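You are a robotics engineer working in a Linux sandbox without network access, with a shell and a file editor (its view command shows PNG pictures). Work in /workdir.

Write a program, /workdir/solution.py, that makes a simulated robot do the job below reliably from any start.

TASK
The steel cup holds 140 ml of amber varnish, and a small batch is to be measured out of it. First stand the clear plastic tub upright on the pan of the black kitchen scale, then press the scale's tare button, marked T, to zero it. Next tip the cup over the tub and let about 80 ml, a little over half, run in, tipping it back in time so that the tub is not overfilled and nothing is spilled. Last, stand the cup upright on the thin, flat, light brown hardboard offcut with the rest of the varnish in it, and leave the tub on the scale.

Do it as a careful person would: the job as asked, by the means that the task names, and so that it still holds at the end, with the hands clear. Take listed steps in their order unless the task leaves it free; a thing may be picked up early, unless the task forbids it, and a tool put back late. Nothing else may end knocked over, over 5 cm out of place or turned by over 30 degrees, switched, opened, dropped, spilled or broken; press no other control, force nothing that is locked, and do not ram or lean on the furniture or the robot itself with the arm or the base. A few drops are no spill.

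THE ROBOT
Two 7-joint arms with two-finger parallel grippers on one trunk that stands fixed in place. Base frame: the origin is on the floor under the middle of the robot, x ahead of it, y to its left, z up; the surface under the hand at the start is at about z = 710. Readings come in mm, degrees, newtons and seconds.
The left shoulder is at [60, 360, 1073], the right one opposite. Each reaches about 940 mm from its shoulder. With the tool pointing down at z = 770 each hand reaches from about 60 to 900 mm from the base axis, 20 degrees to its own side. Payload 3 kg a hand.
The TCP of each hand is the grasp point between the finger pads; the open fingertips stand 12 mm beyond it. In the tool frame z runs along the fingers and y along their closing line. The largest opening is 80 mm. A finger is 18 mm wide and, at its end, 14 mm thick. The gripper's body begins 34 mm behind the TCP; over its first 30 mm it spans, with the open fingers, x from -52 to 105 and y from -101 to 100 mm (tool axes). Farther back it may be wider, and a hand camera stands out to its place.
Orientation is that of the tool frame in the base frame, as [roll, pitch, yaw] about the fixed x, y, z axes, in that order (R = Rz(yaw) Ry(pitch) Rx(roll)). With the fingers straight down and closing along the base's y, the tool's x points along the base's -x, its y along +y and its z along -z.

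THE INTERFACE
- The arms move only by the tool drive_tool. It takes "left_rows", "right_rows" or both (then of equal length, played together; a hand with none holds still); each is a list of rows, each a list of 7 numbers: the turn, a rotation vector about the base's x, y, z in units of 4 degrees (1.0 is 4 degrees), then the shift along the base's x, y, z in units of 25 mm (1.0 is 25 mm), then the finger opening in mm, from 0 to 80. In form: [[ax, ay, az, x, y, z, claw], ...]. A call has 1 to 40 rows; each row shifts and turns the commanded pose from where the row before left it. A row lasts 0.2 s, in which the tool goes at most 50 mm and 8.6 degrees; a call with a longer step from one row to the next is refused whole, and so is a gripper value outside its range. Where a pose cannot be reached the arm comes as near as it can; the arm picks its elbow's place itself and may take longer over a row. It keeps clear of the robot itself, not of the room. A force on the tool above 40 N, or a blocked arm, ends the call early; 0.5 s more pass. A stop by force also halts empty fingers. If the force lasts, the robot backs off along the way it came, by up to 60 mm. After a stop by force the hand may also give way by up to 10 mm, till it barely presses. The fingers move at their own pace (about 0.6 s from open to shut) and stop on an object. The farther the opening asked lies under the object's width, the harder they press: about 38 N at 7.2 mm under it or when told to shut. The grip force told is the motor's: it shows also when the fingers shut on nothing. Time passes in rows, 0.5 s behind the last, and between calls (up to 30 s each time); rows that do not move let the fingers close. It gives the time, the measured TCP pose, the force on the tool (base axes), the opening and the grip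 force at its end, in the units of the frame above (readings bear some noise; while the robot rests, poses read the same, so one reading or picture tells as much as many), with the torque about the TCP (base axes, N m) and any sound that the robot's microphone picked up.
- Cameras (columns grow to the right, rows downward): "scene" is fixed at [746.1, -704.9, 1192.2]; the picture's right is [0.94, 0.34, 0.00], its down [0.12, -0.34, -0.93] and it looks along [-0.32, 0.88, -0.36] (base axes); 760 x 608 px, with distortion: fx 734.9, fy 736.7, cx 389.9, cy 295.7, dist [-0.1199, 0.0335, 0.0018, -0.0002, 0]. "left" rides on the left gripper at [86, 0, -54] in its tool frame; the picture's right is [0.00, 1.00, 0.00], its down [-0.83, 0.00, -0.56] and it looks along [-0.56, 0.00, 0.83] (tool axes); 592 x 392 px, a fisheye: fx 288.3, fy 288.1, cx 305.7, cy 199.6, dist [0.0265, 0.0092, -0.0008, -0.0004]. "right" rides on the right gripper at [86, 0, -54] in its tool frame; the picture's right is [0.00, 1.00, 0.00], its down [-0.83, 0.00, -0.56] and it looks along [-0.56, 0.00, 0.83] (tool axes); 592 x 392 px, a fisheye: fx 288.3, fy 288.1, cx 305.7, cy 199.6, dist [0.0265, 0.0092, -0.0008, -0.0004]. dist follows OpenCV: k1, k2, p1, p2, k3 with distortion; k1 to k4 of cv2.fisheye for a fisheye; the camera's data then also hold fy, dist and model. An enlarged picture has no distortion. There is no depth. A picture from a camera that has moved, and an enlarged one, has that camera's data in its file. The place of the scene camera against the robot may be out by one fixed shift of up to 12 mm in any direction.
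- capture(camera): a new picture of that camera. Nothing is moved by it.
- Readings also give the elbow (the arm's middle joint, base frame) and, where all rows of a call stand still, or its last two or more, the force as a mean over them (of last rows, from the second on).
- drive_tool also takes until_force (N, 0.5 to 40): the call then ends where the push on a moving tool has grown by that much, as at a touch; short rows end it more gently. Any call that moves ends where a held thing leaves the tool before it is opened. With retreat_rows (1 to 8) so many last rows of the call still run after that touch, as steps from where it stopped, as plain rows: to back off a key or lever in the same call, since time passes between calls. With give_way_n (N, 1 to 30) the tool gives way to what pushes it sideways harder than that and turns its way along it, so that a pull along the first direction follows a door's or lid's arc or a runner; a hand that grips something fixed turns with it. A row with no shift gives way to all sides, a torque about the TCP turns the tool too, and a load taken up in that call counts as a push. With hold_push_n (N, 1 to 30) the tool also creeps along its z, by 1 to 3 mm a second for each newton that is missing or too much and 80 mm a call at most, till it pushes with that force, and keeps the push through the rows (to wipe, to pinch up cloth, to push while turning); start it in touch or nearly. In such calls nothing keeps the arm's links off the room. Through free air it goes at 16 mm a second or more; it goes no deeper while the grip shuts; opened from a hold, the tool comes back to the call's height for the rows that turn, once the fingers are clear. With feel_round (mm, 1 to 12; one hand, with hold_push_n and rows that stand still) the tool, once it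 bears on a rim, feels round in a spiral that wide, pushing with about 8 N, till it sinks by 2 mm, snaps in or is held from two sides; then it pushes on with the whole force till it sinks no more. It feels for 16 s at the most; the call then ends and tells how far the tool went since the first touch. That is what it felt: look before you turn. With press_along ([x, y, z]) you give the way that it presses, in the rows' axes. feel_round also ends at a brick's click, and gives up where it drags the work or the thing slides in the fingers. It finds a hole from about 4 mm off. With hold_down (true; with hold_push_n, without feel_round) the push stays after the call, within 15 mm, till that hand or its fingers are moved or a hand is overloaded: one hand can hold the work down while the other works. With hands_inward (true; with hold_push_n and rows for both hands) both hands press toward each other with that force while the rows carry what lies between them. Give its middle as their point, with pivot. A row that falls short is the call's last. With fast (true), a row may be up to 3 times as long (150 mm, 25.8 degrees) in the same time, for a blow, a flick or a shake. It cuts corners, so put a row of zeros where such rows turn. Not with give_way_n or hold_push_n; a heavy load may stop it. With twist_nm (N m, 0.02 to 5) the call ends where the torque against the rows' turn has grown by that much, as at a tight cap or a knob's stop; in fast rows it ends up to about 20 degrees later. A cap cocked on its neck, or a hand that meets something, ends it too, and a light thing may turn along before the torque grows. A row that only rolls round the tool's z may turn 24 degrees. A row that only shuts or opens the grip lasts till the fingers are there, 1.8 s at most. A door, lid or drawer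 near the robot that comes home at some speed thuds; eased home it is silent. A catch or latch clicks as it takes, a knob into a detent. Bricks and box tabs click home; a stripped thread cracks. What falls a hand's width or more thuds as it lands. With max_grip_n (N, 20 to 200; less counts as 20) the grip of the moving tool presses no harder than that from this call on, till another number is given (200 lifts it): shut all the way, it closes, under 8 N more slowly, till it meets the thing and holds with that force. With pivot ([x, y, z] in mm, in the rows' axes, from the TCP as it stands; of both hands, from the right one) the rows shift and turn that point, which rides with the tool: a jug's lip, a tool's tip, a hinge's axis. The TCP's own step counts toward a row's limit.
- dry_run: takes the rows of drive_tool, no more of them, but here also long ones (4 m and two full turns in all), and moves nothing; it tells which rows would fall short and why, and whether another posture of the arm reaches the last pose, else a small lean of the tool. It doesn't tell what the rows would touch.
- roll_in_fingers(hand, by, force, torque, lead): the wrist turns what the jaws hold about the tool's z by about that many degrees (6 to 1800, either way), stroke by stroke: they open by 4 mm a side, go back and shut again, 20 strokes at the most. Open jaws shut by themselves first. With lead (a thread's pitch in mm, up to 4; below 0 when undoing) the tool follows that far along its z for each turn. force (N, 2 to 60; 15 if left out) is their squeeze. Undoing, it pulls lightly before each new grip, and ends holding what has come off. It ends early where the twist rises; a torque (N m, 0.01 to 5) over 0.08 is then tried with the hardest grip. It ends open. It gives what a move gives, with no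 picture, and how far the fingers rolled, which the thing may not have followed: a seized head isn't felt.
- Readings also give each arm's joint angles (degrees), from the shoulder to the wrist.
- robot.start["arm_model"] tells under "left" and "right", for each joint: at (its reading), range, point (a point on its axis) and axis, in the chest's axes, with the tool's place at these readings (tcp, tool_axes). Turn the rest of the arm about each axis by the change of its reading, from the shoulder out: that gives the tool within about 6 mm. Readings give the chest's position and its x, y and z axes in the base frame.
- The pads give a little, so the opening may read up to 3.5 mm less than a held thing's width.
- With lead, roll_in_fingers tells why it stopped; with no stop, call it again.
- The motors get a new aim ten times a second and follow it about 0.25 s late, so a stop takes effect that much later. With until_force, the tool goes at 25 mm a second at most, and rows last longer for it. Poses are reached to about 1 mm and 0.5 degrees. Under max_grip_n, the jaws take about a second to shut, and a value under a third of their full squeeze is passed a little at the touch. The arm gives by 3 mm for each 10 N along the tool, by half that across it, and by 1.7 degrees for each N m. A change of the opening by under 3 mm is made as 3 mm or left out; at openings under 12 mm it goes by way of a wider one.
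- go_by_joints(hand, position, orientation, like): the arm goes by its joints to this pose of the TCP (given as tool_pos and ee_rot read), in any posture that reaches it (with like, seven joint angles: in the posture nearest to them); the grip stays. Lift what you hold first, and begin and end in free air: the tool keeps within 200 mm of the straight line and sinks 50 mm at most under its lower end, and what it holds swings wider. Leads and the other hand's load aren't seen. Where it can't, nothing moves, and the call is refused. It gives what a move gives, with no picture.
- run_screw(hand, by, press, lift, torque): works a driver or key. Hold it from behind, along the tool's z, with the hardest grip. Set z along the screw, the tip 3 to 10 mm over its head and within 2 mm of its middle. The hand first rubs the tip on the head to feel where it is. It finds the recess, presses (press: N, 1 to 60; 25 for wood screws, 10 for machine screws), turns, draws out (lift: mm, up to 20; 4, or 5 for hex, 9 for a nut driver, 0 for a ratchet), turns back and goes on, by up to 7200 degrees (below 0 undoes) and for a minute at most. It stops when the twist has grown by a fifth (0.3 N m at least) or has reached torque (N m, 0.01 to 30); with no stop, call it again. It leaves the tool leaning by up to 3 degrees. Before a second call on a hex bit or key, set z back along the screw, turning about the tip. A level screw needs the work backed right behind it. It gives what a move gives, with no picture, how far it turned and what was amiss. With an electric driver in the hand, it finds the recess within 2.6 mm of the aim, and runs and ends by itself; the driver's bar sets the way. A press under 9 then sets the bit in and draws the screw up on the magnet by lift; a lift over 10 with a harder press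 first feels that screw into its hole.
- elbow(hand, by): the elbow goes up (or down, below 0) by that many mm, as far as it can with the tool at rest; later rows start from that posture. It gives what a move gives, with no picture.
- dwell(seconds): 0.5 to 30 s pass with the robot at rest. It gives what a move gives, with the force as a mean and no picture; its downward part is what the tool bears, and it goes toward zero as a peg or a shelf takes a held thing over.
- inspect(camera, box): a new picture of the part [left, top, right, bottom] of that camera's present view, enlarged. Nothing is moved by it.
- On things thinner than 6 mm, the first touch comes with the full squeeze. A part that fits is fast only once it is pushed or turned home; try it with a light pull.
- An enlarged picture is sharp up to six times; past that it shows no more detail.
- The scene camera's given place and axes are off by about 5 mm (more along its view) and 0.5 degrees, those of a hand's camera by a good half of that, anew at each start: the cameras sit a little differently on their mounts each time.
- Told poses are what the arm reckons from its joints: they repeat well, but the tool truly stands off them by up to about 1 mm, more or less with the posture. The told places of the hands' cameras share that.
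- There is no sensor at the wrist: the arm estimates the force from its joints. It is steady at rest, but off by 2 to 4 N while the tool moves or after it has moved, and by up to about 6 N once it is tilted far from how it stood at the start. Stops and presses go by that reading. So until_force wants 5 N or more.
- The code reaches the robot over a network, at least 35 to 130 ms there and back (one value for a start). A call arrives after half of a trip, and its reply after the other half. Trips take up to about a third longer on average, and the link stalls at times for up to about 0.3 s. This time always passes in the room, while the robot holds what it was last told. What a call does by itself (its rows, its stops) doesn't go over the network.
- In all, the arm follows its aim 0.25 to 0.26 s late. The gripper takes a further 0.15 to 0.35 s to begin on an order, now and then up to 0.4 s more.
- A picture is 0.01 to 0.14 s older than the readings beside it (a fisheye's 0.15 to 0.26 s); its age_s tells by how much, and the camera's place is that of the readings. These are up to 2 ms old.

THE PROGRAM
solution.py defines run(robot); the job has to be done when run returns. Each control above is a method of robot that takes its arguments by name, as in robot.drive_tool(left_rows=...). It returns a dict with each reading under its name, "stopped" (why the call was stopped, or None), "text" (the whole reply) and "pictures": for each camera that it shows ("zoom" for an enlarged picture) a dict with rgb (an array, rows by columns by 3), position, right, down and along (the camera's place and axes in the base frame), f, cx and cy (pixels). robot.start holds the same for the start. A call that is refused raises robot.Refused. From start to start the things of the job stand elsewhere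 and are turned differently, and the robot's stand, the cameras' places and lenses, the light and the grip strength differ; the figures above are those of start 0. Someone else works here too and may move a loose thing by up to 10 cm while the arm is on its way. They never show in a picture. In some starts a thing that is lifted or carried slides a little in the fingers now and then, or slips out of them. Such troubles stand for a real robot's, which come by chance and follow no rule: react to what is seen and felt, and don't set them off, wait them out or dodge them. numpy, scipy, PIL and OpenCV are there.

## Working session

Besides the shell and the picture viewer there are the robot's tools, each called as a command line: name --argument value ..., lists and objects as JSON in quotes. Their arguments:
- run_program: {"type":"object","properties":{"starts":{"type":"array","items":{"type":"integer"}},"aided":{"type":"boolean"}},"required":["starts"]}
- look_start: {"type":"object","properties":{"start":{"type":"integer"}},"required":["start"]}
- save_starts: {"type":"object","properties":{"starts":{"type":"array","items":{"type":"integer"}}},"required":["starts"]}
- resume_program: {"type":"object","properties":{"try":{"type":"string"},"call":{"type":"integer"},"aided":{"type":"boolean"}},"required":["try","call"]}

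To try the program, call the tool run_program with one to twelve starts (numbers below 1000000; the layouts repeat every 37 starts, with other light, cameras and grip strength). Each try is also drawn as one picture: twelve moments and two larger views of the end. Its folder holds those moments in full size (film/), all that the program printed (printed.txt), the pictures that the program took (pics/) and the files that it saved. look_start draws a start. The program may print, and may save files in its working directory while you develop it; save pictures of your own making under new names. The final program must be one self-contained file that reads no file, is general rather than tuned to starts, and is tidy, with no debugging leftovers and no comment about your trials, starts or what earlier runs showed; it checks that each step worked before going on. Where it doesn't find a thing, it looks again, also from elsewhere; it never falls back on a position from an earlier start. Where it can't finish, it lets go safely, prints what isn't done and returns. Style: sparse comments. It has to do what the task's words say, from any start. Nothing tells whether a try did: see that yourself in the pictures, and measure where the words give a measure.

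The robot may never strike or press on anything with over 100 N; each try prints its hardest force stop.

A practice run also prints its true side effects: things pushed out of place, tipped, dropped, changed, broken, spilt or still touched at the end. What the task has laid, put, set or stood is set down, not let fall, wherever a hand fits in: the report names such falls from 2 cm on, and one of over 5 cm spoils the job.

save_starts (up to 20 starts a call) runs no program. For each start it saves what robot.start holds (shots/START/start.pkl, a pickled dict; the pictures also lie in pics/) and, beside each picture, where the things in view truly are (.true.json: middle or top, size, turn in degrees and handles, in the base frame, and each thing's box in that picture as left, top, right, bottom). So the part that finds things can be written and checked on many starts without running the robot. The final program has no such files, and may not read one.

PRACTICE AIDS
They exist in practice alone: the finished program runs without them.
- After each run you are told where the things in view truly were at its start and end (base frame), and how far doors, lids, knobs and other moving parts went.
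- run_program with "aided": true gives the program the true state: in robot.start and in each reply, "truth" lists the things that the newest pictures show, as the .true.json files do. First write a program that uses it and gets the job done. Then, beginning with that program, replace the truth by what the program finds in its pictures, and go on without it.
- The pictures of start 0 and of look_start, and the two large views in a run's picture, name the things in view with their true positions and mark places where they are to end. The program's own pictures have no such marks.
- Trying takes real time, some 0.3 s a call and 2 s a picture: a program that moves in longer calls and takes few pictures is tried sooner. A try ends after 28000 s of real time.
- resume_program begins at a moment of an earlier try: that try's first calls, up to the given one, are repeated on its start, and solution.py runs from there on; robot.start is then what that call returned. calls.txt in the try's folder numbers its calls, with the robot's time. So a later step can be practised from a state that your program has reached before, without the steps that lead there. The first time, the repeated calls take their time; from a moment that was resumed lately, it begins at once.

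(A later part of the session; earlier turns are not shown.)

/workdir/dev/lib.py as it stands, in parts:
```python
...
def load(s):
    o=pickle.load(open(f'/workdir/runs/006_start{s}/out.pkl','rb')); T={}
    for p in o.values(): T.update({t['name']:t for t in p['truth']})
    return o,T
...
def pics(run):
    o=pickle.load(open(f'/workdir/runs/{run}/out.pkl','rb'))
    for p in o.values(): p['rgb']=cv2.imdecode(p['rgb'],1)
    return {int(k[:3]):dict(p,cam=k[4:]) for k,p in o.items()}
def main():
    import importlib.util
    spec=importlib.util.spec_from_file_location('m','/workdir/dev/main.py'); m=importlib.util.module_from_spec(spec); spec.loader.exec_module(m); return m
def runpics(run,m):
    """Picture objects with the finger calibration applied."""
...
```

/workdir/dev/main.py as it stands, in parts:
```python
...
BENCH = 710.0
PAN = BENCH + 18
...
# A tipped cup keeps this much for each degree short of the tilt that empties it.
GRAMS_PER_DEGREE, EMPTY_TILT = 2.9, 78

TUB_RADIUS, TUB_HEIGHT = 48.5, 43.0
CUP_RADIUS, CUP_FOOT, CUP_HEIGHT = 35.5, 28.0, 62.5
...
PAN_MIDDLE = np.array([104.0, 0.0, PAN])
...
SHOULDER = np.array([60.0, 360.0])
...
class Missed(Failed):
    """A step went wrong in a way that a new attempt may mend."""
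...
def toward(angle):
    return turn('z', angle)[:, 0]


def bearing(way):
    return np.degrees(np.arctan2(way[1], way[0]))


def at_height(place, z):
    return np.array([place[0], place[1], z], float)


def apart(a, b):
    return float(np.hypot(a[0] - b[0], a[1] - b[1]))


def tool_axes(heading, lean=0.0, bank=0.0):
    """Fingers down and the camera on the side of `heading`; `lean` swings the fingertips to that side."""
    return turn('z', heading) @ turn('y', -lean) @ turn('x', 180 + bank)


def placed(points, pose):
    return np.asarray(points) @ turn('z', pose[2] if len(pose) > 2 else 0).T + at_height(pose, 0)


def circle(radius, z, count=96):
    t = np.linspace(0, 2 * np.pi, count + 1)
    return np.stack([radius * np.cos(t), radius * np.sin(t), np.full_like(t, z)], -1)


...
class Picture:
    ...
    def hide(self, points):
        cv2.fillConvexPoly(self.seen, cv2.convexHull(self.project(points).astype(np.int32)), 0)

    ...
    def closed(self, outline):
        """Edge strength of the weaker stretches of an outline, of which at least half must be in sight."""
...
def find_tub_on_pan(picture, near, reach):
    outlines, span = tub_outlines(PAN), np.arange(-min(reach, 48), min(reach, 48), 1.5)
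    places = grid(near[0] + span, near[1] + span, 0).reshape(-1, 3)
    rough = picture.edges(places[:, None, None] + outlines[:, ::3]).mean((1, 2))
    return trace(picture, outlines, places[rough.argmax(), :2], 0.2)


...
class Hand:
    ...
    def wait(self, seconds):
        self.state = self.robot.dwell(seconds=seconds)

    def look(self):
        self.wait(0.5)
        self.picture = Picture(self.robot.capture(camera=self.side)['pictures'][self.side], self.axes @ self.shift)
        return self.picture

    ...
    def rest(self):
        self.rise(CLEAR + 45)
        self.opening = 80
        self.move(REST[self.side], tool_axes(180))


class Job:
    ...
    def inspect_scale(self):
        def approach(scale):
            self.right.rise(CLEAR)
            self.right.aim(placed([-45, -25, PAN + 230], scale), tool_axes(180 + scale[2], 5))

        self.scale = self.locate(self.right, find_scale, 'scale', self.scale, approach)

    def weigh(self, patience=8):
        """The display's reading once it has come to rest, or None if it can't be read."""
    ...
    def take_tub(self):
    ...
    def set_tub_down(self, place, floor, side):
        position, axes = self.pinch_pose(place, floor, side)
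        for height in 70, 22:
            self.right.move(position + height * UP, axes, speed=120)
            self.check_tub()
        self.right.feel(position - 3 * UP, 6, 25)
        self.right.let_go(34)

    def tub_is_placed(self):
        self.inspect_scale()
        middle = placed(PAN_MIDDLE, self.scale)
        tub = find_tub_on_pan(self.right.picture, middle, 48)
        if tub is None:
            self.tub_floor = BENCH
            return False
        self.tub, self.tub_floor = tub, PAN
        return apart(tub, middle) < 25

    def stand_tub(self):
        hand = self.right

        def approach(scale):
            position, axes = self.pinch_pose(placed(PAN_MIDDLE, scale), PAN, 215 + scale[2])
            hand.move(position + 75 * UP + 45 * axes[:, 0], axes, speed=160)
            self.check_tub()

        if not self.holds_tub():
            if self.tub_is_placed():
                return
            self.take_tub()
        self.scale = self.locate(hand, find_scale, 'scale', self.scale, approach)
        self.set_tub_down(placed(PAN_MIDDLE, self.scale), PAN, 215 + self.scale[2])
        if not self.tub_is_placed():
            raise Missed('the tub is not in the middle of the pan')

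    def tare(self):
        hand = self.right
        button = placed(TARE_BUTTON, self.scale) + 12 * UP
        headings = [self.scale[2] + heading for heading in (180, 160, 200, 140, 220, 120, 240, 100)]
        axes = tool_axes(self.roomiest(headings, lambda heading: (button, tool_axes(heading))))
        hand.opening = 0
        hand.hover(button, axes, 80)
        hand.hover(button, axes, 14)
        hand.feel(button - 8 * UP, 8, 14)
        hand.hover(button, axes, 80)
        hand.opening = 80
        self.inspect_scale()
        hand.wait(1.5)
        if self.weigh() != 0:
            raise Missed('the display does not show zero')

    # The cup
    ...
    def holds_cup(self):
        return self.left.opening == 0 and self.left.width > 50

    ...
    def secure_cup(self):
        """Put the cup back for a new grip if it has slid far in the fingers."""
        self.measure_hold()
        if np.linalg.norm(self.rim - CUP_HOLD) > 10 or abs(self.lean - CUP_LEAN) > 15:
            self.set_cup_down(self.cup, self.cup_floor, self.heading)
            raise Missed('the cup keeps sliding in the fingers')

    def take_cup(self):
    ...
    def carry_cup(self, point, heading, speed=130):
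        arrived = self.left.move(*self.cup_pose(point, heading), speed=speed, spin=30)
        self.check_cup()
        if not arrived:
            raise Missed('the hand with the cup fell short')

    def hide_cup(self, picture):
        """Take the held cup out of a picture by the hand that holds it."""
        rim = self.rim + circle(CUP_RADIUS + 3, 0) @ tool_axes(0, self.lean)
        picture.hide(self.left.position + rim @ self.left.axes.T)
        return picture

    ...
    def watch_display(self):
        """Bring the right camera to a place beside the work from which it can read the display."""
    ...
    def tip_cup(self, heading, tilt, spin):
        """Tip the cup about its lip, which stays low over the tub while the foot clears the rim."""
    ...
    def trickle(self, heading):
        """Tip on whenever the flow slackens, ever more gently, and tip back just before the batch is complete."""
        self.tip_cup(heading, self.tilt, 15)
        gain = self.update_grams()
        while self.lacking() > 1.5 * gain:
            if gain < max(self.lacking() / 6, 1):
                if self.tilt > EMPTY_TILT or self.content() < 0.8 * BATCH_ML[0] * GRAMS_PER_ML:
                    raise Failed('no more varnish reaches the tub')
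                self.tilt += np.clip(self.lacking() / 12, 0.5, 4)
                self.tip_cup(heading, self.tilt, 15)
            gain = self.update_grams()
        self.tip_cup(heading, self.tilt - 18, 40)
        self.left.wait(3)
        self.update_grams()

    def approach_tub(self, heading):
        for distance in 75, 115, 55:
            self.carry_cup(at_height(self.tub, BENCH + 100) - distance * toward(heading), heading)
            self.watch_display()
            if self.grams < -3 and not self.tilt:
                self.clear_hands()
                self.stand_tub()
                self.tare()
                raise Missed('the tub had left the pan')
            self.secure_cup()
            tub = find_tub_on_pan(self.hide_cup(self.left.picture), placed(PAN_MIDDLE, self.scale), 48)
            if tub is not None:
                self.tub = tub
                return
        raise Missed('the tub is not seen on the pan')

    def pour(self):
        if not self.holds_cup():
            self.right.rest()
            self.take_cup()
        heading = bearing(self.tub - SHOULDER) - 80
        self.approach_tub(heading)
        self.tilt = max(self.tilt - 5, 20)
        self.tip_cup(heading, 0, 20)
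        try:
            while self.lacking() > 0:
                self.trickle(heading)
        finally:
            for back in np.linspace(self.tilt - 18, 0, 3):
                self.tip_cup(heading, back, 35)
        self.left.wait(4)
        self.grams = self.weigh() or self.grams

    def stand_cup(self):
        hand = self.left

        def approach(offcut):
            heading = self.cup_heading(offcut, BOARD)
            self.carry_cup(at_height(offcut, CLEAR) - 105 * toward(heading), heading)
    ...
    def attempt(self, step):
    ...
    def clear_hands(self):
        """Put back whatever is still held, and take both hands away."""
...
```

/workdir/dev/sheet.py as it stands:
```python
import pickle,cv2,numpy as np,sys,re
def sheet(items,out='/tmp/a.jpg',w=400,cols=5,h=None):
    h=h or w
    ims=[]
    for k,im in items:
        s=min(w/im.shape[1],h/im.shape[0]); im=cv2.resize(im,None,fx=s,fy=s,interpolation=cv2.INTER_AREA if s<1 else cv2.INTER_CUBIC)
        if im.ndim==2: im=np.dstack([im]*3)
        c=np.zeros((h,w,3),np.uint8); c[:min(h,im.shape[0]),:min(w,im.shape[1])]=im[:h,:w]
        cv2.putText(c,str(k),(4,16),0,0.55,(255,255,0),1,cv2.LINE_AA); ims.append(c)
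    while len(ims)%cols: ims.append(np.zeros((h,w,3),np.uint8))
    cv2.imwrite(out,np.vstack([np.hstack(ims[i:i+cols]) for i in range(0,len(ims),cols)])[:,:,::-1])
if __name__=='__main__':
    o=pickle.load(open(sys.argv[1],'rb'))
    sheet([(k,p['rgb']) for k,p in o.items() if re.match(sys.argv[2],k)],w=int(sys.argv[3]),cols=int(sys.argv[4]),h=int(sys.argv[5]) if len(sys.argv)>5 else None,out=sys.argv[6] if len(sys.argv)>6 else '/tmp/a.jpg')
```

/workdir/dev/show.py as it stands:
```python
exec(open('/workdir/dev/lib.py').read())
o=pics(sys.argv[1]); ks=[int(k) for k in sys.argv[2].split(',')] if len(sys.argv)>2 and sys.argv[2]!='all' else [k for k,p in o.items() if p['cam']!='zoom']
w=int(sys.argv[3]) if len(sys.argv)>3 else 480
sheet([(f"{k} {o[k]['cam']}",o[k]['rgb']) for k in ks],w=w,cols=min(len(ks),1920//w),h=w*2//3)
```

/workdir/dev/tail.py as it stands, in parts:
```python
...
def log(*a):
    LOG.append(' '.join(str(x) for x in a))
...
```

```bash
cd /workdir && cat > /tmp/t.py <<'E'
exec(open('/workdir/dev/lib.py').read())
for r in sys.argv[1:]:
    o=pics(r); print(r)
    for k,p in o.items():
        T={t['name']:t for t in p['truth']}
        print('  ',k,p['cam'],p['clock'],[(n[-4:],T[n]['centre'],T[n].get('tilt')) for n in('clear plastic tub','steel varnish cup','hardboard offcut') if n in T])
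E
python3 /tmp/t.py 016_start11 016_start32 | cut -c1-170; sed -n 36,66p runs/016_start11/log.txt | cut -c1-130
```

```text
016_start11
   0 left 2.9 [(' tub', [453.0, -46.0, 732.0], 0), (' cup', [545.0, -158.0, 742.0], 0), ('fcut', [360.0, 285.0, 712.0], 0)]
   1 right 6.0 [(' tub', [453.0, -46.0, 732.0], 0), (' cup', [545.0, -158.0, 742.0], 0), ('fcut', [360.0, 285.0, 712.0], 0)]
   2 right 16.6 [(' tub', [453.0, -46.0, 732.0], 0), (' cup', [545.0, -158.0, 742.0], 0), ('fcut', [360.0, 285.0, 712.0], 0)]
   3 right 20.9 [(' tub', [453.0, -46.0, 732.0], 0), (' cup', [545.0, -158.0, 742.0], 0), ('fcut', [360.0, 285.0, 712.0], 0)]
   4 right 23.3 [(' tub', [453.0, -46.0, 732.0], 0), (' cup', [545.0, -158.0, 742.0], 0), ('fcut', [360.0, 285.0, 712.0], 0)]
   5 right 35.5 [(' tub', [688.0, 153.0, 823.0], 4), (' cup', [545.0, -158.0, 742.0], 0), ('fcut', [360.0, 285.0, 712.0], 0)]
   6 right 48.9 [(' tub', [714.0, 117.0, 750.0], 0), (' cup', [545.0, -158.0, 742.0], 0), ('fcut', [360.0, 285.0, 712.0], 0)]
   7 right 58.4 [(' tub', [687.0, 130.0, 750.0], 0), (' cup', [545.0, -158.0, 742.0], 0), ('fcut', [360.0, 285.0, 712.0], 0)]
   8 left 74.8 [(' tub', [687.0, 130.0, 750.0], 0), (' cup', [545.0, -158.0, 742.0], 0), ('fcut', [360.0, 285.0, 712.0], 0)]
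   9 left 77.3 [(' tub', [687.0, 130.0, 750.0], 0), (' cup', [545.0, -158.0, 742.0], 0), ('fcut', [360.0, 285.0, 712.0], 0)]
   10 left 87.0 [(' tub', [687.0, 130.0, 750.0], 0), (' cup', [545.0, -158.0, 841.0], 0), ('fcut', [360.0, 285.0, 712.0], 0)]
   11 right 97.3 [(' tub', [687.0, 130.0, 750.0], 0), (' cup', [727.0, 191.0, 841.0], 1), ('fcut', [360.0, 285.0, 712.0], 0)]
   12 left 101.8 [(' tub', [687.0, 130.0, 750.0], 0), (' cup', [727.0, 191.0, 841.0], 1), ('fcut', [360.0, 285.0, 712.0], 0)]
   13 left 215.6 [(' tub', [687.0, 130.0, 750.0], 0), (' cup', [299.0, 194.0, 884.0], 0), ('fcut', [360.0, 285.0, 712.0], 0)]
   14 left 217.0 [(' tub', [687.0, 130.0, 750.0], 0), (' cup', [299.0, 194.0, 884.0], 0), ('fcut', [360.0, 285.0, 712.0], 0)]
   15 left 229.4 [(' tub', [687.0, 130.0, 750.0], 0), (' cup', [349.0, 287.0, 745.0], 0), ('fcut', [360.0, 285.0, 712.0], 0)]
016_start32
   0 left 3.3 [(' tub', [519.0, -252.0, 732.0], 0), (' cup', [444.0, -19.0, 742.0], 0), ('fcut', [368.0, 270.0, 712.0], 0)]
   1 right 6.5 [(' tub', [519.0, -252.0, 732.0], 0), (' cup', [444.0, -19.0, 742.0], 0), ('fcut', [368.0, 270.0, 712.0], 0)]
   2 right 16.2 [(' tub', [519.0, -252.0, 732.0], 0), (' cup', [444.0, -19.0, 742.0], 0), ('fcut', [368.0, 270.0, 712.0], 0)]
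   3 right 21.2 [(' tub', [519.0, -252.0, 732.0], 0), (' cup', [444.0, -19.0, 742.0], 0), ('fcut', [368.0, 270.0, 712.0], 0)]
   4 right 23.5 [(' tub', [519.0, -252.0, 732.0], 0), (' cup', [444.0, -19.0, 742.0], 0), ('fcut', [368.0, 270.0, 712.0], 0)]
   5 right 37.6 [(' tub', [688.0, 107.0, 825.0], 3), (' cup', [444.0, -19.0, 742.0], 0), ('fcut', [368.0, 270.0, 712.0], 0)]
   6 right 49.8 [(' tub', [726.0, 79.0, 750.0], 0), (' cup', [444.0, -19.0, 742.0], 0), ('fcut', [368.0, 270.0, 712.0], 0)]
   7 right 59.6 [(' tub', [726.0, 79.0, 750.0], 0), (' cup', [444.0, -19.0, 742.0], 0), ('fcut', [368.0, 270.0, 712.0], 0)]
   8 left 74.8 [(' tub', [726.0, 79.0, 750.0], 0), (' cup', [444.0, -19.0, 742.0], 0), ('fcut', [368.0, 270.0, 712.0], 0)]
   9 left 77.5 [(' tub', [726.0, 79.0, 750.0], 0), (' cup', [444.0, -19.0, 742.0], 0), ('fcut', [368.0, 270.0, 712.0], 0)]
   10 left 95.6 [(' tub', [726.0, 79.0, 750.0], 0), (' cup', [444.0, -19.0, 742.0], 0), ('fcut', [368.0, 270.0, 712.0], 0)]
   11 left 98.1 [(' tub', [726.0, 79.0, 750.0], 0), (' cup', [444.0, -19.0, 742.0], 0), ('fcut', [368.0, 270.0, 712.0], 0)]
   12 left 107.4 [(' tub', [726.0, 79.0, 750.0], 0), (' cup', [444.0, -17.0, 842.0], 0), ('fcut', [368.0, 270.0, 712.0], 0)]
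   13 right 116.9 [(' tub', [726.0, 79.0, 750.0], 0), (' cup', [740.0, 152.0, 840.0], 1), ('fcut', [368.0, 270.0, 712.0], 0)]
   14 left 121.5 [(' tub', [726.0, 79.0, 750.0], 0), (' cup', [740.0, 152.0, 840.0], 1), ('fcut', [368.0, 270.0, 712.0], 0)]
   15 left 234.0 [(' tub', [726.0, 79.0, 750.0], 0), (' cup', [314.0, 189.0, 887.0], 2), ('fcut', [368.0, 270.0, 712.0], 0)]
   16 left 235.6 [(' tub', [726.0, 79.0, 750.0], 0), (' cup', [314.0, 189.0, 887.0], 2), ('fcut', [368.0, 270.0, 712.0], 0)]
   17 left 248.3 [(' tub', [726.0, 79.0, 750.0], 0), (' cup', [368.0, 282.0, 745.0], 0), ('fcut', [368.0, 270.0, 712.0], 0)]
roomiest (0, 180)
  50.9 r tare [611.7, 63.8, 823.0] w 4.8 F [0.8, -1.0, 1.1] q [32 44  7 91 -7 45 42] 
  52.1 r tare [612.4, 64.3, 756.5] w 0.0 F [0.1, -0.6, 0.8] q [32 52  6 88 -7 40 42] 
  54.1 r feel [613.2, 63.6, 741.4] w 0.0 F [0.4, -1.4, 3.3] q [32 54  6 87 -7 40 42] stopped in row 7 (right hand): the force on t
  55.3 r tare [611.5, 63.3, 822.8] w 0.0 F [0.6, -0.8, -0.1] q [32 44  7 91 -6 45 42] 
  56.2 r rise [611.5, 64.0, 855.3] w 79.6 F [0.7, -0.2, 0.7] q [32 41  7 92 -6 48 41] 
  57.4 r approach [648.2, 93.4, 895.9] w 79.6 F [0.9, 0.2, 0.7] q [32 49  8 69 -4 66 39] 
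find_scale pic 7 near [612.5 118.9] 130 -> [612.2 119.3  -0.2] err [-1.8 -0.7]
weigh (0, 63.7)
  64.6 r rise [648.2, 93.4, 900.2] w 79.6 F [1.7, -0.2, -0.1] q [32 49  8 69 -4 66 39] 
  69.3 r rest [400.2, -470.0, 1000.1] w 79.6 F [1.0, 0.2, 0.9] q [ -4 -29 -15 158 -10  51 -11] 
roomiest (0, -129)
  73.7 l approach [595.2, -95.1, 855.5] w 80.0 F [0.7, 3.1, -0.1] q [21 48 14 84 34 60 62] 
find_cup pic 8 near [ 543.4 -159.1] 130 -> [ 543.7 -159.4] err [-1.3 -1.4]
roomiest (0, -129)
  76.2 l take_cup [568.3, -129.6, 802.1] w 80.0 F [-2.1, 1.3, -1.6] q [24 53 16 84 35 54 61] 
find_cup pic 9 near [ 543.7 -159.4] 20 -> [ 544.  -159.5] err [-1.  -1.5]
  78.2 l take_cup [564.8, -133.0, 796.7] w 80.0 F [-0.1, -0.2, -0.8] q [25 54 15 84 35 53 62] 
  81.6 l feel [545.0, -159.1, 760.3] w 80.0 F [0.7, 2.6, -0.6] q [27 58 16 81 35 50 62] 
  83.6 l grip [545.1, -158.9, 760.4] w 69.6 F [0.5, 2.7, -0.8] q [27 58 16 82 35 50 62] 
  86.0 l carry_cup [545.1, -158.1, 859.9] w 69.6 F [-1.3, 2.2, -5.2] q [26 46 16 87 35 55 66] 
measure_hold (array([  8.6,   0.3, -10.4]), np.float64(39.2), [[545.0, -158.0, 841.0], 0])
  92.7 l carry_cup [726.9, 190.6, 859.5] w 69.6 F [-1.6, 0.2, -1.9] q [ 1 43  6 90 42 59 59] 
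  96.2 r watch_display [453.6, -39.0, 944.9] w 79.6 F [0.0, -1.1, 1.8] q [ 29   1  10 142   2  28  -8] 
find_scale pic 11 near [612.2 119.3] 130 -> [613.8 118.1  -0.7] err [-0.2 -1.9]
weigh (0, 100.5)
measure_hold (array([  8.7,   0.3, -10.4]), np.float64(39.0), [[727.0, 191.0, 841.0], 1])
trace 0.4 0.2
find_tub_on_pan pic 12 near [717.8 116.9] 48 -> [686.7 128.8] err [-0.3 -1.2]
  104.1 l tip_cup [692.3, 159.1, 829.9] w 69.6 F [-1.3, 1.3, -2.3] q [ 3 42  8 98 45 52 56] 
tip_cup 0.0
```

```bash
cd /workdir && python3 - <<'E'
s=open('dev/main.py').read()
def rep(a,b,n=1):
    global s
    assert s.count(a)==n,(a,s.count(a))
    s=s.replace(a,b)
def between(a,b,new):
    global s
    i=s.index(a); j=s.index(b,i); s=s[:i]+new+s[j:]
rep("np.arange(-min(reach, 48), min(reach, 48), 1.5)","np.arange(-min(reach, 80), min(reach, 80), 1.5)")
rep("find_tub_on_pan(self.right.picture, middle, 48)","find_tub_on_pan(self.right.picture, middle, 80)")
rep("return apart(tub, middle) < 25","return apart(tub, middle) < 20")
rep("""        hand = self.right
        button = placed""","""        hand = self.right
        self.stand_tub()
        button = placed""")
rep("""        self.inspect_scale()
        hand.wait(1.5)
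        if self.weigh() != 0:
            raise Missed('the display does not show zero')
""","""        hand.wait(1.5)
        if not self.tub_is_placed() or self.weigh() != 0:
            raise Missed('the scale is not at zero under the tub')
""")
between("    def approach_tub(","        try:\n            while self.lacking",'''    def approach_tub(self, heading):
        """Bring the lip over the tub; tells whether two looks, from short of it and from close by, found it there."""
        def spot(picture):
            return find_tub_on_pan(self.hide_cup(picture), placed(PAN_MIDDLE, self.scale), 80)

        earlier = None
        for distance in 75, 115, 55:
            self.carry_cup(at_height(self.tub, BENCH + 100) - distance * toward(heading), heading)
            self.secure_cup()
            tub = spot(self.left.picture)
            if tub is None:
                continue
            if apart(tub, placed(PAN_MIDDLE, self.scale)) > 28 and not self.tilt:
                return False
            self.tub = tub
            self.watch_display()
            self.tip_cup(heading, 0, 20)
            self.tip_cup(heading, FIRST_TILT, 15)
            close = spot(self.left.look())
            second = earlier if close is None else close
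            if second is not None and apart(second, tub) < 8:
                return True
            self.tip_cup(heading, 0, 20)
            earlier = tub
        return False

    def pour(self):
        if not self.holds_cup():
            self.right.rest()
            self.take_cup()
        heading = bearing(self.tub - SHOULDER) - 80
        if not self.approach_tub(heading):
            if not self.tilt:
                self.clear_hands()
                self.tare()
            raise Missed('the tub is not seen in the middle of the pan')
        self.tilt = max(self.tilt - 5, FIRST_TILT)
''')
rep("GRAMS_PER_DEGREE, EMPTY_TILT = 2.9, 78\n","GRAMS_PER_DEGREE, EMPTY_TILT = 2.9, 78\nFIRST_TILT = 20\n")
open('dev/main.py','w').write(s)
E
cat dev/regress.py; cat > /tmp/t.py <<'E'
exec(open('/workdir/dev/lib.py').read())
import re,time
m=main()
for r in sorted(glob.glob('/workdir/runs/01[456]*')):
    P=runpics(r.split('/')[-1],m); L=open(r+'/log.txt').read(); row=[]
    for k,near in re.findall(r'find_tub_on_pan pic (\d+) near \[([^\]]*)\]',L):
        p=P[int(k)]; near=np.array(near.split(),float)
        if p.cam=='left':
            rim=np.array([10.5,0,-10])+m.circle(38.5,0)@m.tool_axes(0,40); p.hide(p.tcp+rim@p.R.T)
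        tr=m.trace; got=[]
        def spy(pic,o,pose,least):
            q=tr(pic,o,pose,-9); got.append((q,pic.closed(m.placed(o[0],q)))); return q
        m.trace=spy; t=time.time(); m.find_tub_on_pan(p,near,80); m.trace=tr
        T=p.truth.get('clear plastic tub'); e=m.apart(got[0][0],T['centre']) if T else 999
        row.append((p.cam[0],round(float(got[0][1]),2),round(e)))
    print(r[-11:],row,round(time.time()-t,1))
E
python3 /tmp/t.py
```

```text
exec(open('/workdir/dev/lib.py').read())
import re,os
from multiprocessing import Pool
m=main()
NAMES={'find_tub_on_pan': 'clear plastic tub','find_tub': 'clear plastic tub', 'find_cup': 'steel varnish cup', 'find_offcut': 'hardboard offcut', 'find_scale': 'kitchen scale'}
def one(run):
    P=runpics(run,m); out=[]; T={}
    TT={}
    for k in sorted(P): T=dict(T,**P[k].truth); TT[k]=T
    for name,k,near,reach,res in re.findall(r'(find_\w+) pic (\d+) near \[([^\]]*)\] (\d+) -> (None|\[[^\]]*\])',open(f'/workdir/runs/{run}/log.txt').read()):
        k=int(k); reach=int(reach); near=np.array(near.split(),float)
        if name not in sys.argv[1] or k not in P: continue
        if reach==330 and np.hypot(*(near-P[k].position[:2]))>12: continue
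        if reach==330 and k==1 and np.hypot(*(near-P[0].position[:2]))<12: k=0
        p=P[k]; T=TT[k]; t=T.get(NAMES[name])
        if t is None: continue
        c=np.array(t['centre'],float); a=[]
        if name=='find_offcut': c+=m.turn('z',t['yaw'])@[-4,9,0]
        if name=='find_scale': c+=m.turn('z',t['yaw']+90)@[-86,0,0]
        if name=='find_tub' and c[2]>740: name='find_tub_on_pan'
        if name=='find_cup' and c[2]>743.5: a=[m.BOARD]
        if p.cam=='left' and T.get('steel varnish cup',{'centre':[0,0,0]})['centre'][2]>780:
            p.hide(p.tcp+(np.array([10.5,0,-9.7])+m.circle(m.CUP_RADIUS+3,0)@m.tool_axes(0,40))@p.R.T)
        x=getattr(m,name)(p,near,reach,*a)
        out.append((run,name,k,reach,res!='None',None if x is None else float(np.hypot(*(x[:2]-c[:2])))))
    return out
if __name__=='__main__':
    runs=[os.path.basename(d) for g in sys.argv[2:] for d in sorted(glob.glob(f'/workdir/runs/{g}*')) if os.path.exists(d+'/out.pkl')]
    with Pool(2) as pool: R=sum(pool.map(one,runs),[])
    for n in NAMES:
        e=[r[5] for r in R if r[1]==n and r[5] is not None]
        if e: print(n,len(e),'median %.1f max %.1f'%(np.median(e),max(e)))
    for r in R:
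        if r[5] is None or r[5]>6 or not r[4]: print(r)Traceback (most recent call last):
  File "/tmp/t.py", line 16, in <module>
    print(r[-11:],row,round(time.time()-t,1))
                                        ^
NameError: name 't' is not defined
```

```bash
cd /workdir && grep -h "find_tub_on_pan" runs/014_start15/log.txt | head -3; sed -i 's/^m=main()$/m=main(); t=time.time()/' /tmp/t.py; python3 /tmp/t.py
```

```text
014_start15 [] 0.9
/014_start5 [] 1.8
/014_start7 [] 2.5
/014_start9 [] 3.1
015_start10 [('r', 0.02, 340), ('r', 0.66, 3), ('l', 0.47, 1)] 1.1
015_start16 [('r', 0.05, 318), ('r', 0.77, 2), ('l', 0.36, 2)] 0.9
015_start22 [('r', 0.07, 315), ('r', -0.02, 229), ('r', 0.92, 3)] 1.1
015_start29 [('r', -0.01, 307), ('r', 0.52, 2), ('l', 0.36, 2)] 0.8
015_start31 [('r', -0.01, 207), ('r', 0.83, 2), ('l', 0.3, 2)] 1.0
015_start32 [('r', 0.04, 385), ('r', 0.85, 2), ('l', 0.5, 0)] 0.9
016_start11 [('r', -0.0, 231), ('r', 0.77, 2), ('l', 0.39, 1)] 0.8
016_start16 [('r', -0.04, 348), ('r', 0.86, 2), ('l', 0.28, 2)] 0.5
016_start22 [('r', 0.0, 302), ('r', 0.88, 3), ('l', 0.39, 1)] 0.5
016_start32 [('r', -0.04, 361), ('r', 0.51, 2), ('l', 0.49, 1)] 0.7
016_start34 [('r', -0.01, 351), ('r', 0.72, 2), ('l', 0.24, 1)] 0.8
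```

```bash
cd /workdir && cat > dev/t_moved.py <<'E'

def dev_run(robot):
    job = Job(robot)
    for step in job.survey, job.stand_tub, job.tare: job.attempt(step)
    known = job.tub
    on_pan = true_start_y > -200
    job.take_tub()
    if on_pan: job.set_tub_down(placed([55, 15, 0], job.scale), PAN, 215)
    else: job.set_tub_down(placed([90, 150, 0], job.scale), BENCH, 215)
    job.tub = known
    print('moved', on_pan, robot.clock)
    try:
        for step in job.pour, job.stand_cup: job.attempt(step)
    except Failed as e: print('FAILED', e)
    print('grams', job.grams)
    job.clear_hands()
_run2 = run
def run(robot):
    global true_start_y
    true_start_y = [t for t in robot.start['truth'] if t['name'] == 'clear plastic tub'][0]['centre'][1]
    _run2(robot)
E
cat dev/main.py dev/tail.py dev/t_moved.py > solution.py
```

```text
(no output)
```

run_program --starts '[19,24]' --aided true

```text
start 19: the program ran to its end; ended at 436 s after 304 calls; force stops 0; side effects: none; picture: runs/017_start19/film.png
truly, at the start (base frame, mm): clear plastic tub middle [509.0, -134.0, 732.0], turned 161.0 degrees; kitchen scale pan top [768.0, 70.0, 728.0], turned -90.0 degrees; kitchen scale tare button middle [664.0, 15.0, 729.0], slid to -0.0 (shut 0.0, open 2.0); steel varnish cup middle [554.0, 14.0, 742.0], turned -112.0 degrees; hardboard offcut middle [340.0, -18.0, 712.0], turned -82.0 degrees; vice jaw middle [582.0, 350.0, 780.0], slid to 0.0 (shut 0.0, open 80.0); reel of solder middle [735.0, -65.0, 725.0], turned 180.0 degrees; cotton rag middle [623.0, -433.0, 715.0], its own corners [[708.0, -333.0, 711.0], [531.0, -339.0, 714.0], [532.0, -531.0, 713.0], [714.0, -530.0, 712.0]], 87% lying open; soldering iron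 middle [777.0, -155.0, 752.0], turned 180.0 degrees; soldering station switch middle [793.0, -312.0, 744.0], turned to -22.0 degrees (shut -22.0, open 22.0); soldering iron rest middle [790.0, -155.0, 737.0], turned 180.0 degrees; vice screw bar middle [582.0, 425.0, 756.0], turned to 0.0 degrees (shut 0.0, open 200.0)
truly, at the end (base frame, mm): clear plastic tub middle [766.0, 68.0, 750.0], turned 125.0 degrees; kitchen scale pan top [768.0, 70.0, 728.0], turned -90.0 degrees; kitchen scale tare button middle [664.0, 15.0, 729.0], slid to -0.0 (shut 0.0, open 2.0); steel varnish cup middle [347.0, -12.0, 745.0], turned -131.0 degrees; hardboard offcut middle [340.0, -18.0, 712.0], turned -82.0 degrees; vice jaw middle [582.0, 350.0, 780.0], slid to 0.0 (shut 0.0, open 80.0); vice screw bar middle [582.0, 425.0, 756.0], turned to 0.0 degrees (shut 0.0, open 200.0); cotton rag middle [623.0, -433.0, 715.0], its own corners [[708.0, -333.0, 711.0], [531.0, -339.0, 714.0], [532.0, -531.0, 713.0], [714.0, -530.0, 712.0]], 87% lying open; red test prod middle [705.0, -510.0, 718.0], turned 180.0 degrees
truly, parts that move: kitchen scale tare button slides from 0 (shut) to 2 (open) mm: -0 at the start, -0 to 1.6 on the way, -0 at the end; vice jaw slides from 0 (shut) to 80 (open) mm: 0 at the start, 0 to 0 on the way, 0 at the end; soldering station switch turns from -22 (shut) to 22 (open) degrees: -22 at the start, -22 to -22 on the way, -22 at the end; vice screw bar turns from 0 (shut) to 200 (open) degrees: 0 at the start, 0 to 0 on the way, 0 at the end
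moved True 96.9
MISSED: the tub has moved
MISSED: the tub is not seen in the middle of the pan
grams 93

start 24: the program ran to its end; ended at 234 s after 151 calls; force stops 0; side effects: varnish cup was dropped, not set down; something was spilt; picture: runs/017_start24/film.png
truly, at the start (base frame, mm): clear plastic tub middle [518.0, -238.0, 732.0], turned -70.0 degrees; kitchen scale pan top [718.0, 70.0, 728.0], turned -90.0 degrees; kitchen scale tare button middle [614.0, 15.0, 729.0], slid to -0.0 (shut 0.0, open 2.0); steel varnish cup middle [484.0, -49.0, 742.0], turned 172.0 degrees; hardboard offcut middle [271.0, 139.0, 712.0], turned -79.0 degrees; vice jaw middle [532.0, 350.0, 780.0], slid to 0.0 (shut 0.0, open 80.0); kitchen scale middle [700.0, 70.0, 719.0], turned -90.0 degrees; paint brush middle [780.0, 310.0, 718.0], turned -177.0 degrees; vice screw bar middle [532.0, 425.0, 756.0], turned to 0.0 degrees (shut 0.0, open 200.0); lid middle [900.0, 60.0, 829.0], turned -90.0 degrees; cotton rag middle [573.0, -433.0, 715.0], its own corners [[658.0, -333.0, 711.0], [481.0, -339.0, 714.0], [482.0, -531.0, 713.0], [664.0, -529.0, 712.0]], 87% lying open; oil can middle [950.0, 220.0, 803.0], turned -120.0 degrees; tin of insulating varnish middle [900.0, 60.0, 768.0], turned -90.0 degrees; reel of solder middle [685.0, -65.0, 725.0], turned 180.0 degrees; soldering station switch middle [743.0, -312.0, 744.0], turned to -22.0 degrees (shut -22.0, open 22.0)
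truly, at the end (base frame, mm): clear plastic tub middle [700.0, 217.0, 732.0], turned -98.0 degrees; kitchen scale pan top [718.0, 70.0, 728.0], turned -90.0 degrees; kitchen scale tare button middle [614.0, 15.0, 729.0], slid to -0.0 (shut 0.0, open 2.0); steel varnish cup middle [491.0, -23.0, 742.0], turned -174.0 degrees; hardboard offcut middle [271.0, 139.0, 712.0], turned -79.0 degrees; vice jaw middle [532.0, 350.0, 780.0], slid to 0.0 (shut 0.0, open 80.0); vice screw bar middle [532.0, 425.0, 756.0], turned to 0.0 degrees (shut 0.0, open 200.0); cotton rag middle [573.0, -433.0, 715.0], its own corners [[658.0, -333.0, 711.0], [481.0, -339.0, 714.0], [482.0, -531.0, 713.0], [664.0, -529.0, 712.0]], 87% lying open; lab oven heat dial middle [572.0, 740.0, 972.0], turned to -0.0 degrees (shut 0.0, open 270.0); red test prod middle [655.0, -510.0, 718.0], turned 180.0 degrees; wire brush middle [548.0, -739.0, 724.0], turned -94.0 degrees
truly, parts that move: kitchen scale tare button slides from 0 (shut) to 2 (open) mm: -0 at the start, -0 to 1.6 on the way, -0 at the end; vice jaw slides from 0 (shut) to 80 (open) mm: 0 at the start, 0 to 0 on the way, 0 at the end; vice screw bar turns from 0 (shut) to 200 (open) degrees: 0 at the start, 0 to 0 on the way, 0 at the end; soldering station switch turns from -22 (shut) to 22 (open) degrees: -22 at the start, -22 to -22 on the way, -22 at the end; lab oven heat dial turns from 0 (shut) to 270 (open) degrees: -0 at the start, -0 to -0 on the way, -0 at the end
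moved False 95.0
STOP 120.2 [530.2, -13.7, 860.5] stopped in row 6 (left hand): the held thing left the tool; the commanded pose is now the measured o
MISSED: the left hand was stopped or lost its load
STOP 142.3 [493.4, -27.1, 848.5] stopped in row 8 (left hand): the held thing left the tool; the commanded pose is now the measured o
MISSED: the left hand was stopped or lost its load
FAILED the tub was not found
grams 0
```

```bash
cd /workdir && awk '/find_cup pic 1[0-9]/{f=1} f' runs/017_start24/log.txt | head -60 | cut -c1-190; python3 /dev/stdin <<'E'
exec(open('/workdir/dev/lib.py').read())
o=pics('017_start24')
for k,p in o.items():
    T={t['name']:t for t in p['truth']}
    if k>11: print('  ',k,p['cam'],p['clock'],[(n[-4:],T[n]['centre'],T[n].get('tilt')) for n in('steel varnish cup',) if n in T])
E
python3 dev/show.py 017_start24 14,15,16,17,18,19,20,21 480
```

```text
find_cup pic 11 near [486.9 -52.2] 130 -> [485.3 -49.2] err [ 1.3 -0.2]
roomiest (0, -126)
  107.7 l take_cup [507.5, -18.3, 802.0] w 80.1 F [-0.6, 1.7, -0.6] q [ 18  36  14 113  46  46  48] 
find_cup pic 12 near [485.3 -49.2] 20 -> [484.6 -49.8] err [ 0.6 -0.8]
  109.8 l take_cup [504.7, -22.6, 797.1] w 80.1 F [1.0, 1.9, 0.1] q [ 18  37  15 113  47  46  47] 
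  113.2 l feel [486.3, -48.3, 759.6] w 80.1 F [-0.1, 1.5, 0.1] q [ 20  42  16 111  48  41  46] 
  114.7 l grip [486.2, -48.4, 759.6] w 69.9 F [-0.5, 1.5, -0.2] q [ 20  42  16 112  49  41  46] 
  117.1 l carry_cup [485.9, -47.2, 860.0] w 69.0 F [0.4, 0.7, -3.0] q [ 20  29  16 116  46  48  53] 
measure_hold (array([12.4,  0.3, -9.6]), np.float64(41.1), [[483.0, -49.0, 844.0], 2])
  120.2 l carry_cup [530.2, -13.7, 860.5] w 19.8 F [0.8, 1.7, -1.3] q [ 17  30  14 113  46  50  53] stopped in row 6 (left hand): the held thing left the tool; the commanded pose is now the 
MISSED the left hand was stopped or lost its load
  122.2 l grip [530.2, -13.6, 860.5] w 80.1 F [-0.9, 1.7, -0.8] q [ 17  30  14 113  46  50  53] 
  124.8 r grip [400.0, -470.1, 999.6] w 37.5 F [-2.1, 1.6, -0.4] q [  6 -31 -24 158 -16  52  -6] 
  126.6 r rest [400.0, -470.0, 999.6] w 79.8 F [-2.2, 1.7, -0.5] q [  6 -31 -24 158 -16  52  -6] 
roomiest (0, -126)
  127.5 l approach [534.4, 18.4, 855.4] w 80.1 F [1.6, 1.6, -1.1] q [ 15  30  13 113  43  53  49] 
find_cup pic 14 near [485.3 -49.2] 130 -> [491.7 -27.3] err [ 0.7 -0.3]
roomiest (1, -152)
  130.5 l approach [564.9, 12.2, 855.7] w 80.1 F [-0.4, 1.5, -0.4] q [16 42 12 92 25 74 42] 
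find_cup pic 15 near [491.7 -27.3] 130 -> [491.7 -27.6] err [ 0.7 -0.6]
roomiest (1, -152)
  133.2 l take_cup [524.5, -10.5, 801.7] w 80.1 F [-0.6, 1.9, -1.7] q [18 44 13 98 27 65 40] 
find_cup pic 16 near [491.7 -27.6] 20 -> [491.2 -27.7] err [ 0.2 -0.7]
  135.2 l take_cup [520.8, -11.4, 796.4] w 80.1 F [0.7, 2.5, -1.5] q [19 44 13 98 27 64 40] 
  138.6 l feel [492.6, -27.5, 760.8] w 80.1 F [0.1, 1.3, -0.3] q [ 20  46  14 101  28  58  40] 
  140.5 l grip [492.5, -27.4, 760.5] w 70.2 F [0.4, 1.7, -1.6] q [ 20  46  14 101  28  59  40] 
  142.3 l carry_cup [493.4, -27.1, 848.5] w 20.1 F [-0.9, 0.8, -1.8] q [ 19  36  15 104  28  65  43] stopped in row 8 (left hand): the held thing left the tool; the commanded pose is now the
MISSED the left hand was stopped or lost its load
  144.4 l grip [493.3, -27.0, 848.2] w 80.1 F [-0.7, 1.1, -0.6] q [ 19  36  15 104  28  65  43] 
  145.1 l rise [493.4, -27.0, 855.3] w 80.1 F [1.0, 0.7, -0.8] q [ 19  35  15 104  28  66  44] 
  147.9 r grip [400.0, -470.1, 999.6] w 37.8 F [-1.5, 0.8, -0.2] q [  6 -31 -24 158 -16  52  -6] 
  149.2 r rest [400.0, -470.1, 999.6] w 79.8 F [-1.5, 0.8, -0.1] q [  6 -31 -24 158 -16  52  -6] 
roomiest (0, -124)
  151.0 l approach [537.6, 41.3, 855.4] w 80.1 F [1.4, 1.5, -1.5] q [ 13  29  12 115  43  53  48] 
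find_cup pic 17 near [491.7 -27.6] 130 -> [492.  -22.9] err [1.  0.1]
roomiest (0, -124)
  153.6 l take_cup [512.9, 8.5, 802.5] w 80.1 F [0.7, 1.7, -1.2] q [ 15  35  15 116  47  46  46] 
find_cup pic 18 near [492.  -22.9] 20 -> [491.5 -23.3] err [ 0.5 -0.3]
  155.7 l take_cup [509.9, 4.9, 796.4] w 80.1 F [-0.2, 1.0, 0.2] q [ 16  36  15 116  47  45  46] 
  159.1 l feel [492.8, -21.2, 759.9] w 80.1 F [0.8, 1.5, 0.3] q [ 18  41  17 114  49  40  45] 
  160.9 l grip [493.1, -21.1, 759.9] w 68.4 F [-0.5, 2.1, -1.3] q [ 18  41  17 114  49  40  44] 
  163.4 l carry_cup [492.9, -22.1, 860.2] w 68.4 F [1.1, 0.4, -4.2] q [ 17  27  16 118  47  47  52] 
measure_hold (array([10.9, -0. , -9.5]), np.float64(41.0), [[491.0, -24.0, 842.0], 0])
  168.9 l carry_cup [732.2, 143.0, 857.9] w 68.4 F [-0.4, 1.3, -4.1] q [ 5 46  6 84 43 61 60] 
measure_hold (array([11. , -0. , -9.4]), np.float64(41.6), [[731.0, 140.0, 840.0], 1])
trace 0.14 0.2
find_tub_on_pan pic 20 near [717.5  70. ] 80 -> None err None
  172.5 l carry_cup [742.4, 181.9, 857.8] w 68.4 F [-0.9, 0.6, -3.8] q [ 2 48  5 82 42 65 58] 
measure_hold (array([10.9, -0.1, -9.4]), np.float64(41.6), [[741.0, 179.0, 840.0], 2])
trace 0.1 0.2
find_tub_on_pan pic 21 near [717.5  70. ] 80 -> None err None
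  176.0 l carry_cup [726.9, 123.3, 858.1] w 68.4 F [0.3, 1.8, -1.4] q [ 6 47  7 85 43 60 61] 
measure_hold (array([11. , -0.1, -9.4]), np.float64(41.9), [[726.0, 121.0, 841.0], 2])
trace 0.17 0.2
find_tub_on_pan pic 22 near [717.5  70. ] 80 -> None err None
  179.3 r rest [400.2, -470.0, 1000.9] w 79.8 F [-1.8, 0.1, -0.3] q [  6 -31 -24 158 -15  52  -6] 
  180.5 l rise [727.1, 123.2, 905.1] w 68.4 F [1.1, 0.3, -2.2] q [ 5 42  7 85 42 63 63] 
  184.3 l carry_cup [493.4, -21.1, 903.5] w 68.1 F [1.7, 0.5, -1.5] q [ 15  23  17 119  47  53  54] 
  187.1 l carry_cup [493.6, -20.9, 782.7] w 68.1 F [-0.3, 1.8, -3.0] q [ 16  38  18 115  50  42  45] 
  189.4 l feel [492.9, -20.9, 759.8] w 68.1 F [-0.3, 0.4, 0.1] q [ 16  41  18 114  50  41  43] stopped in row 9 (left hand): the force on the tool changed by as much as was asked; the c
   12 left 108.8 [(' cup', [484.0, -49.0, 742.0], 0)]
   13 left 118.2 [(' cup', [483.0, -49.0, 844.0], 2)]
   14 left 128.6 [(' cup', [491.0, -27.0, 742.0], 0)]
   15 left 131.6 [(' cup', [491.0, -27.0, 742.0], 0)]
   16 left 134.2 [(' cup', [491.0, -27.0, 742.0], 0)]
   17 left 152.1 [(' cup', [491.0, -23.0, 742.0], 0)]
   18 left 154.8 [(' cup', [491.0, -23.0, 742.0], 0)]
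   19 left 164.5 [(' cup', [491.0, -24.0, 842.0], 0)]
   20 left 169.9 [(' cup', [731.0, 140.0, 840.0], 1)]
   21 left 173.6 [(' cup', [741.0, 179.0, 840.0], 2)]
   22 left 177.1 [(' cup', [726.0, 121.0, 841.0], 2)]
   23 right 203.0 [(' cup', [491.0, -23.0, 742.0], 0)]
   24 right 208.1 [(' cup', [491.0, -23.0, 742.0], 0)]
   25 right 213.3 [(' cup', [491.0, -23.0, 742.0], 0)]
   26 right 217.4 [(' cup', [491.0, -23.0, 742.0], 0)]
   27 right 222.5 [(' cup', [491.0, -23.0, 742.0], 0)]
   28 right 226.2 [(' cup', [491.0, -23.0, 742.0], 0)]
   29 right 230.0 [(' cup', [491.0, -23.0, 742.0], 0)]
```

View /tmp/a.jpg

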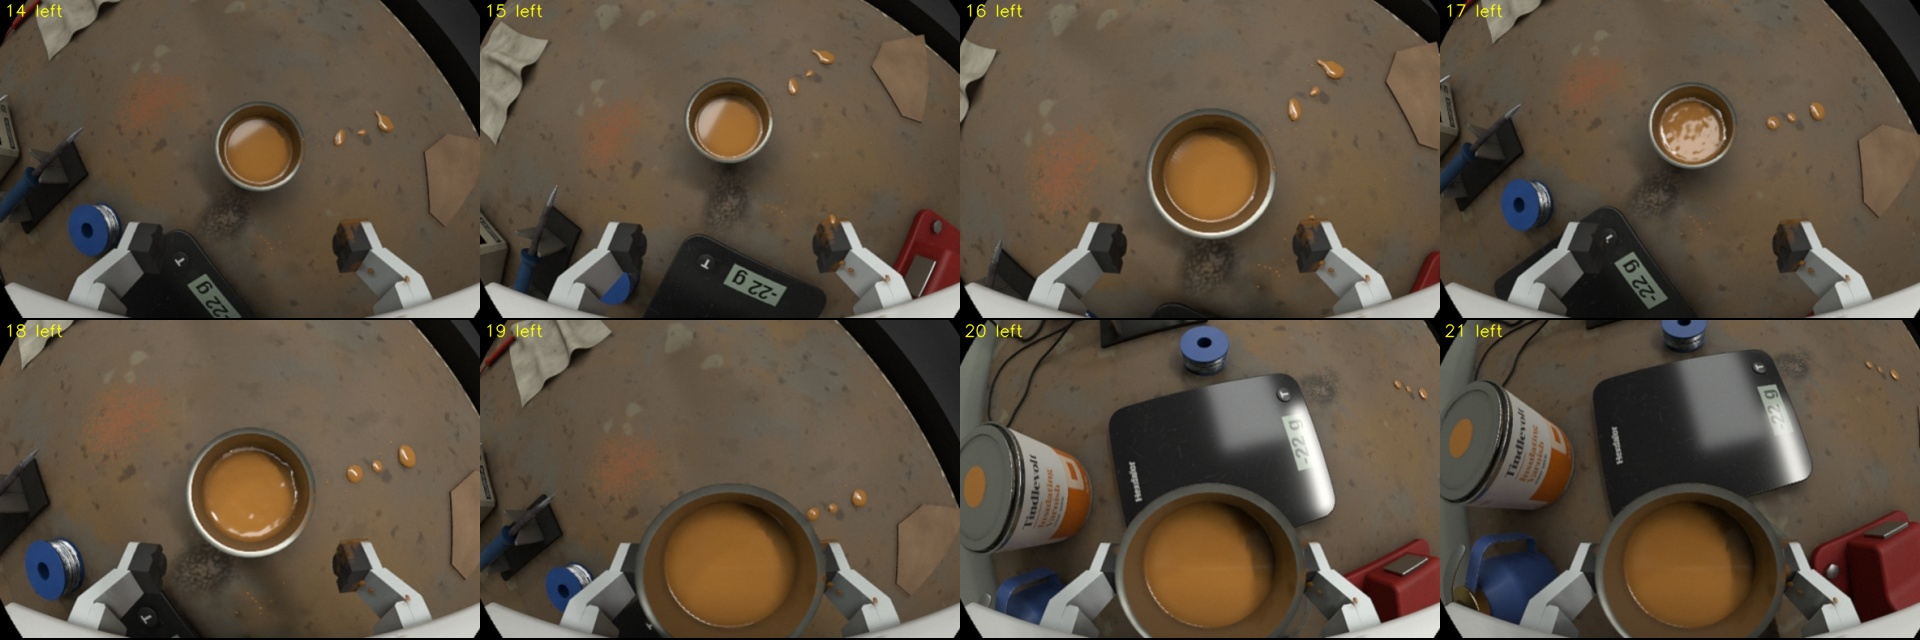

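```bash
cd /workdir && grep -n "" runs/017_start24/calls.txt | sed -n '78,112p' | cut -c1-150; cat runs/015_start22/printed.txt | head; python3 - <<'E'
import pickle
st=pickle.load(open('/workdir/shots/24/start.pkl','rb')); print(st['text'][-1500:] if 'text' in st else st.keys())
E
```

```text
78:78 122.2 s drive_tool
79:79 124.8 s drive_tool
80:80 126.6 s drive_tool
81:81 127.5 s drive_tool
82:82 128.6 s dwell
83:83 128.7 s capture
84:84 130.5 s drive_tool
85:85 131.6 s dwell
86:86 131.7 s capture
87:87 133.2 s drive_tool
88:88 134.2 s dwell
89:89 134.3 s capture
90:90 135.2 s drive_tool
91:91 138.6 s drive_tool
92:92 140.5 s drive_tool
93:93 142.3 s drive_tool
94:94 144.4 s drive_tool
95:95 145.1 s drive_tool
96:96 147.9 s drive_tool
97:97 149.2 s drive_tool
98:98 151.0 s drive_tool
99:99 152.1 s dwell
100:100 152.1 s capture
101:101 153.6 s drive_tool
102:102 154.8 s dwell
103:103 154.9 s capture
104:104 155.7 s drive_tool
105:105 159.1 s drive_tool
106:106 160.9 s drive_tool
107:107 163.4 s drive_tool
108:108 164.5 s dwell
109:109 164.6 s capture
110:110 168.9 s drive_tool
111:111 169.9 s dwell
112:112 170.0 s capture
MISSED: the tub has moved
STOP 104.3 [707.7, 124.1, 879.9] stopped in row 15 (left hand): the held thing left the tool; the commanded pose is now the measured 
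MISSED: the left hand was stopped or lost its load
Not done: pouring the varnish, standing the cup on the offcut (the cup was not found).
clock: 0.0
left_tool_pos: [643.5, 219.0, 1024.2]
left_ee_rot: [180.0, 0.1, 179.9]
left_contact_force: [0.0, 0.0, 0.0]
left_torque: [0.0, 0.0, 0.0]
left_width: 80.1
left_grasp_force: 0.1
left_joint angles: [8.9, 11.4, 4.9, 111.0, -1.2, 57.6, 14.3]
left_elbow: [199.9, 331.1, 1367.1]
right_tool_pos: [460.3, -296.7, 1069.3]
right_ee_rot: [-180.0, 0.0, 179.9]
right_contact_force: [0.0, 0.0, 0.0]
right_torque: [0.0, 0.0, 0.0]
right_width: 80.1
right_grasp_force: 0.0
right_joint angles: [4.1, -24.8, 4.6, 144.4, 2.2, 60.4, 7.2]
right_elbow: [0.8, -356.8, 1393.9]
chest position: [0.2, 0.1, 1072.9]
chest axes: [[1.0, -0.0004, 0.0], [0.0004, 1.0, 0.0], [0.0, 0.0, 1.0]]
```

```bash
cd /workdir && sed -n '72,77p' runs/017_start24/calls.txt && cat > solution.py <<'E'
import numpy as np
def run(robot):
    def show(tag):
        r = robot.capture(camera='left')
        t = [t for t in r['truth'] if 'cup' in t['name']]
        print(tag, r.get('clock'), r.get('left_tool_pos'), r.get('left_width'), r.get('left_grasp_force'), [(c['centre'], c['tilt'], c['yaw']) for c in t])
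    show('start')
    for i in range(4):
        r = robot.dwell(seconds=1.0)
        print('  ', r['left_width'], r['left_grasp_force'], r['stopped'])
        show('rest')
    for i in range(6):
        s = 1 if i % 2 == 0 else -1
        r = robot.drive_tool(left_rows=[[0, 0, 0, s * k * .3, s * k * .25, 0, 0] for k in (.5, 1, 2, 2, 1, .5)])
        print('  ', r['left_tool_pos'], r['left_width'], r['left_grasp_force'], r['stopped'])
        show('moved')
        if r['stopped']: break
E
```

```text
72 113.2 s drive_tool
73 114.7 s drive_tool
74 117.1 s drive_tool
75 118.2 s dwell
76 118.3 s capture
77 120.2 s drive_tool
```

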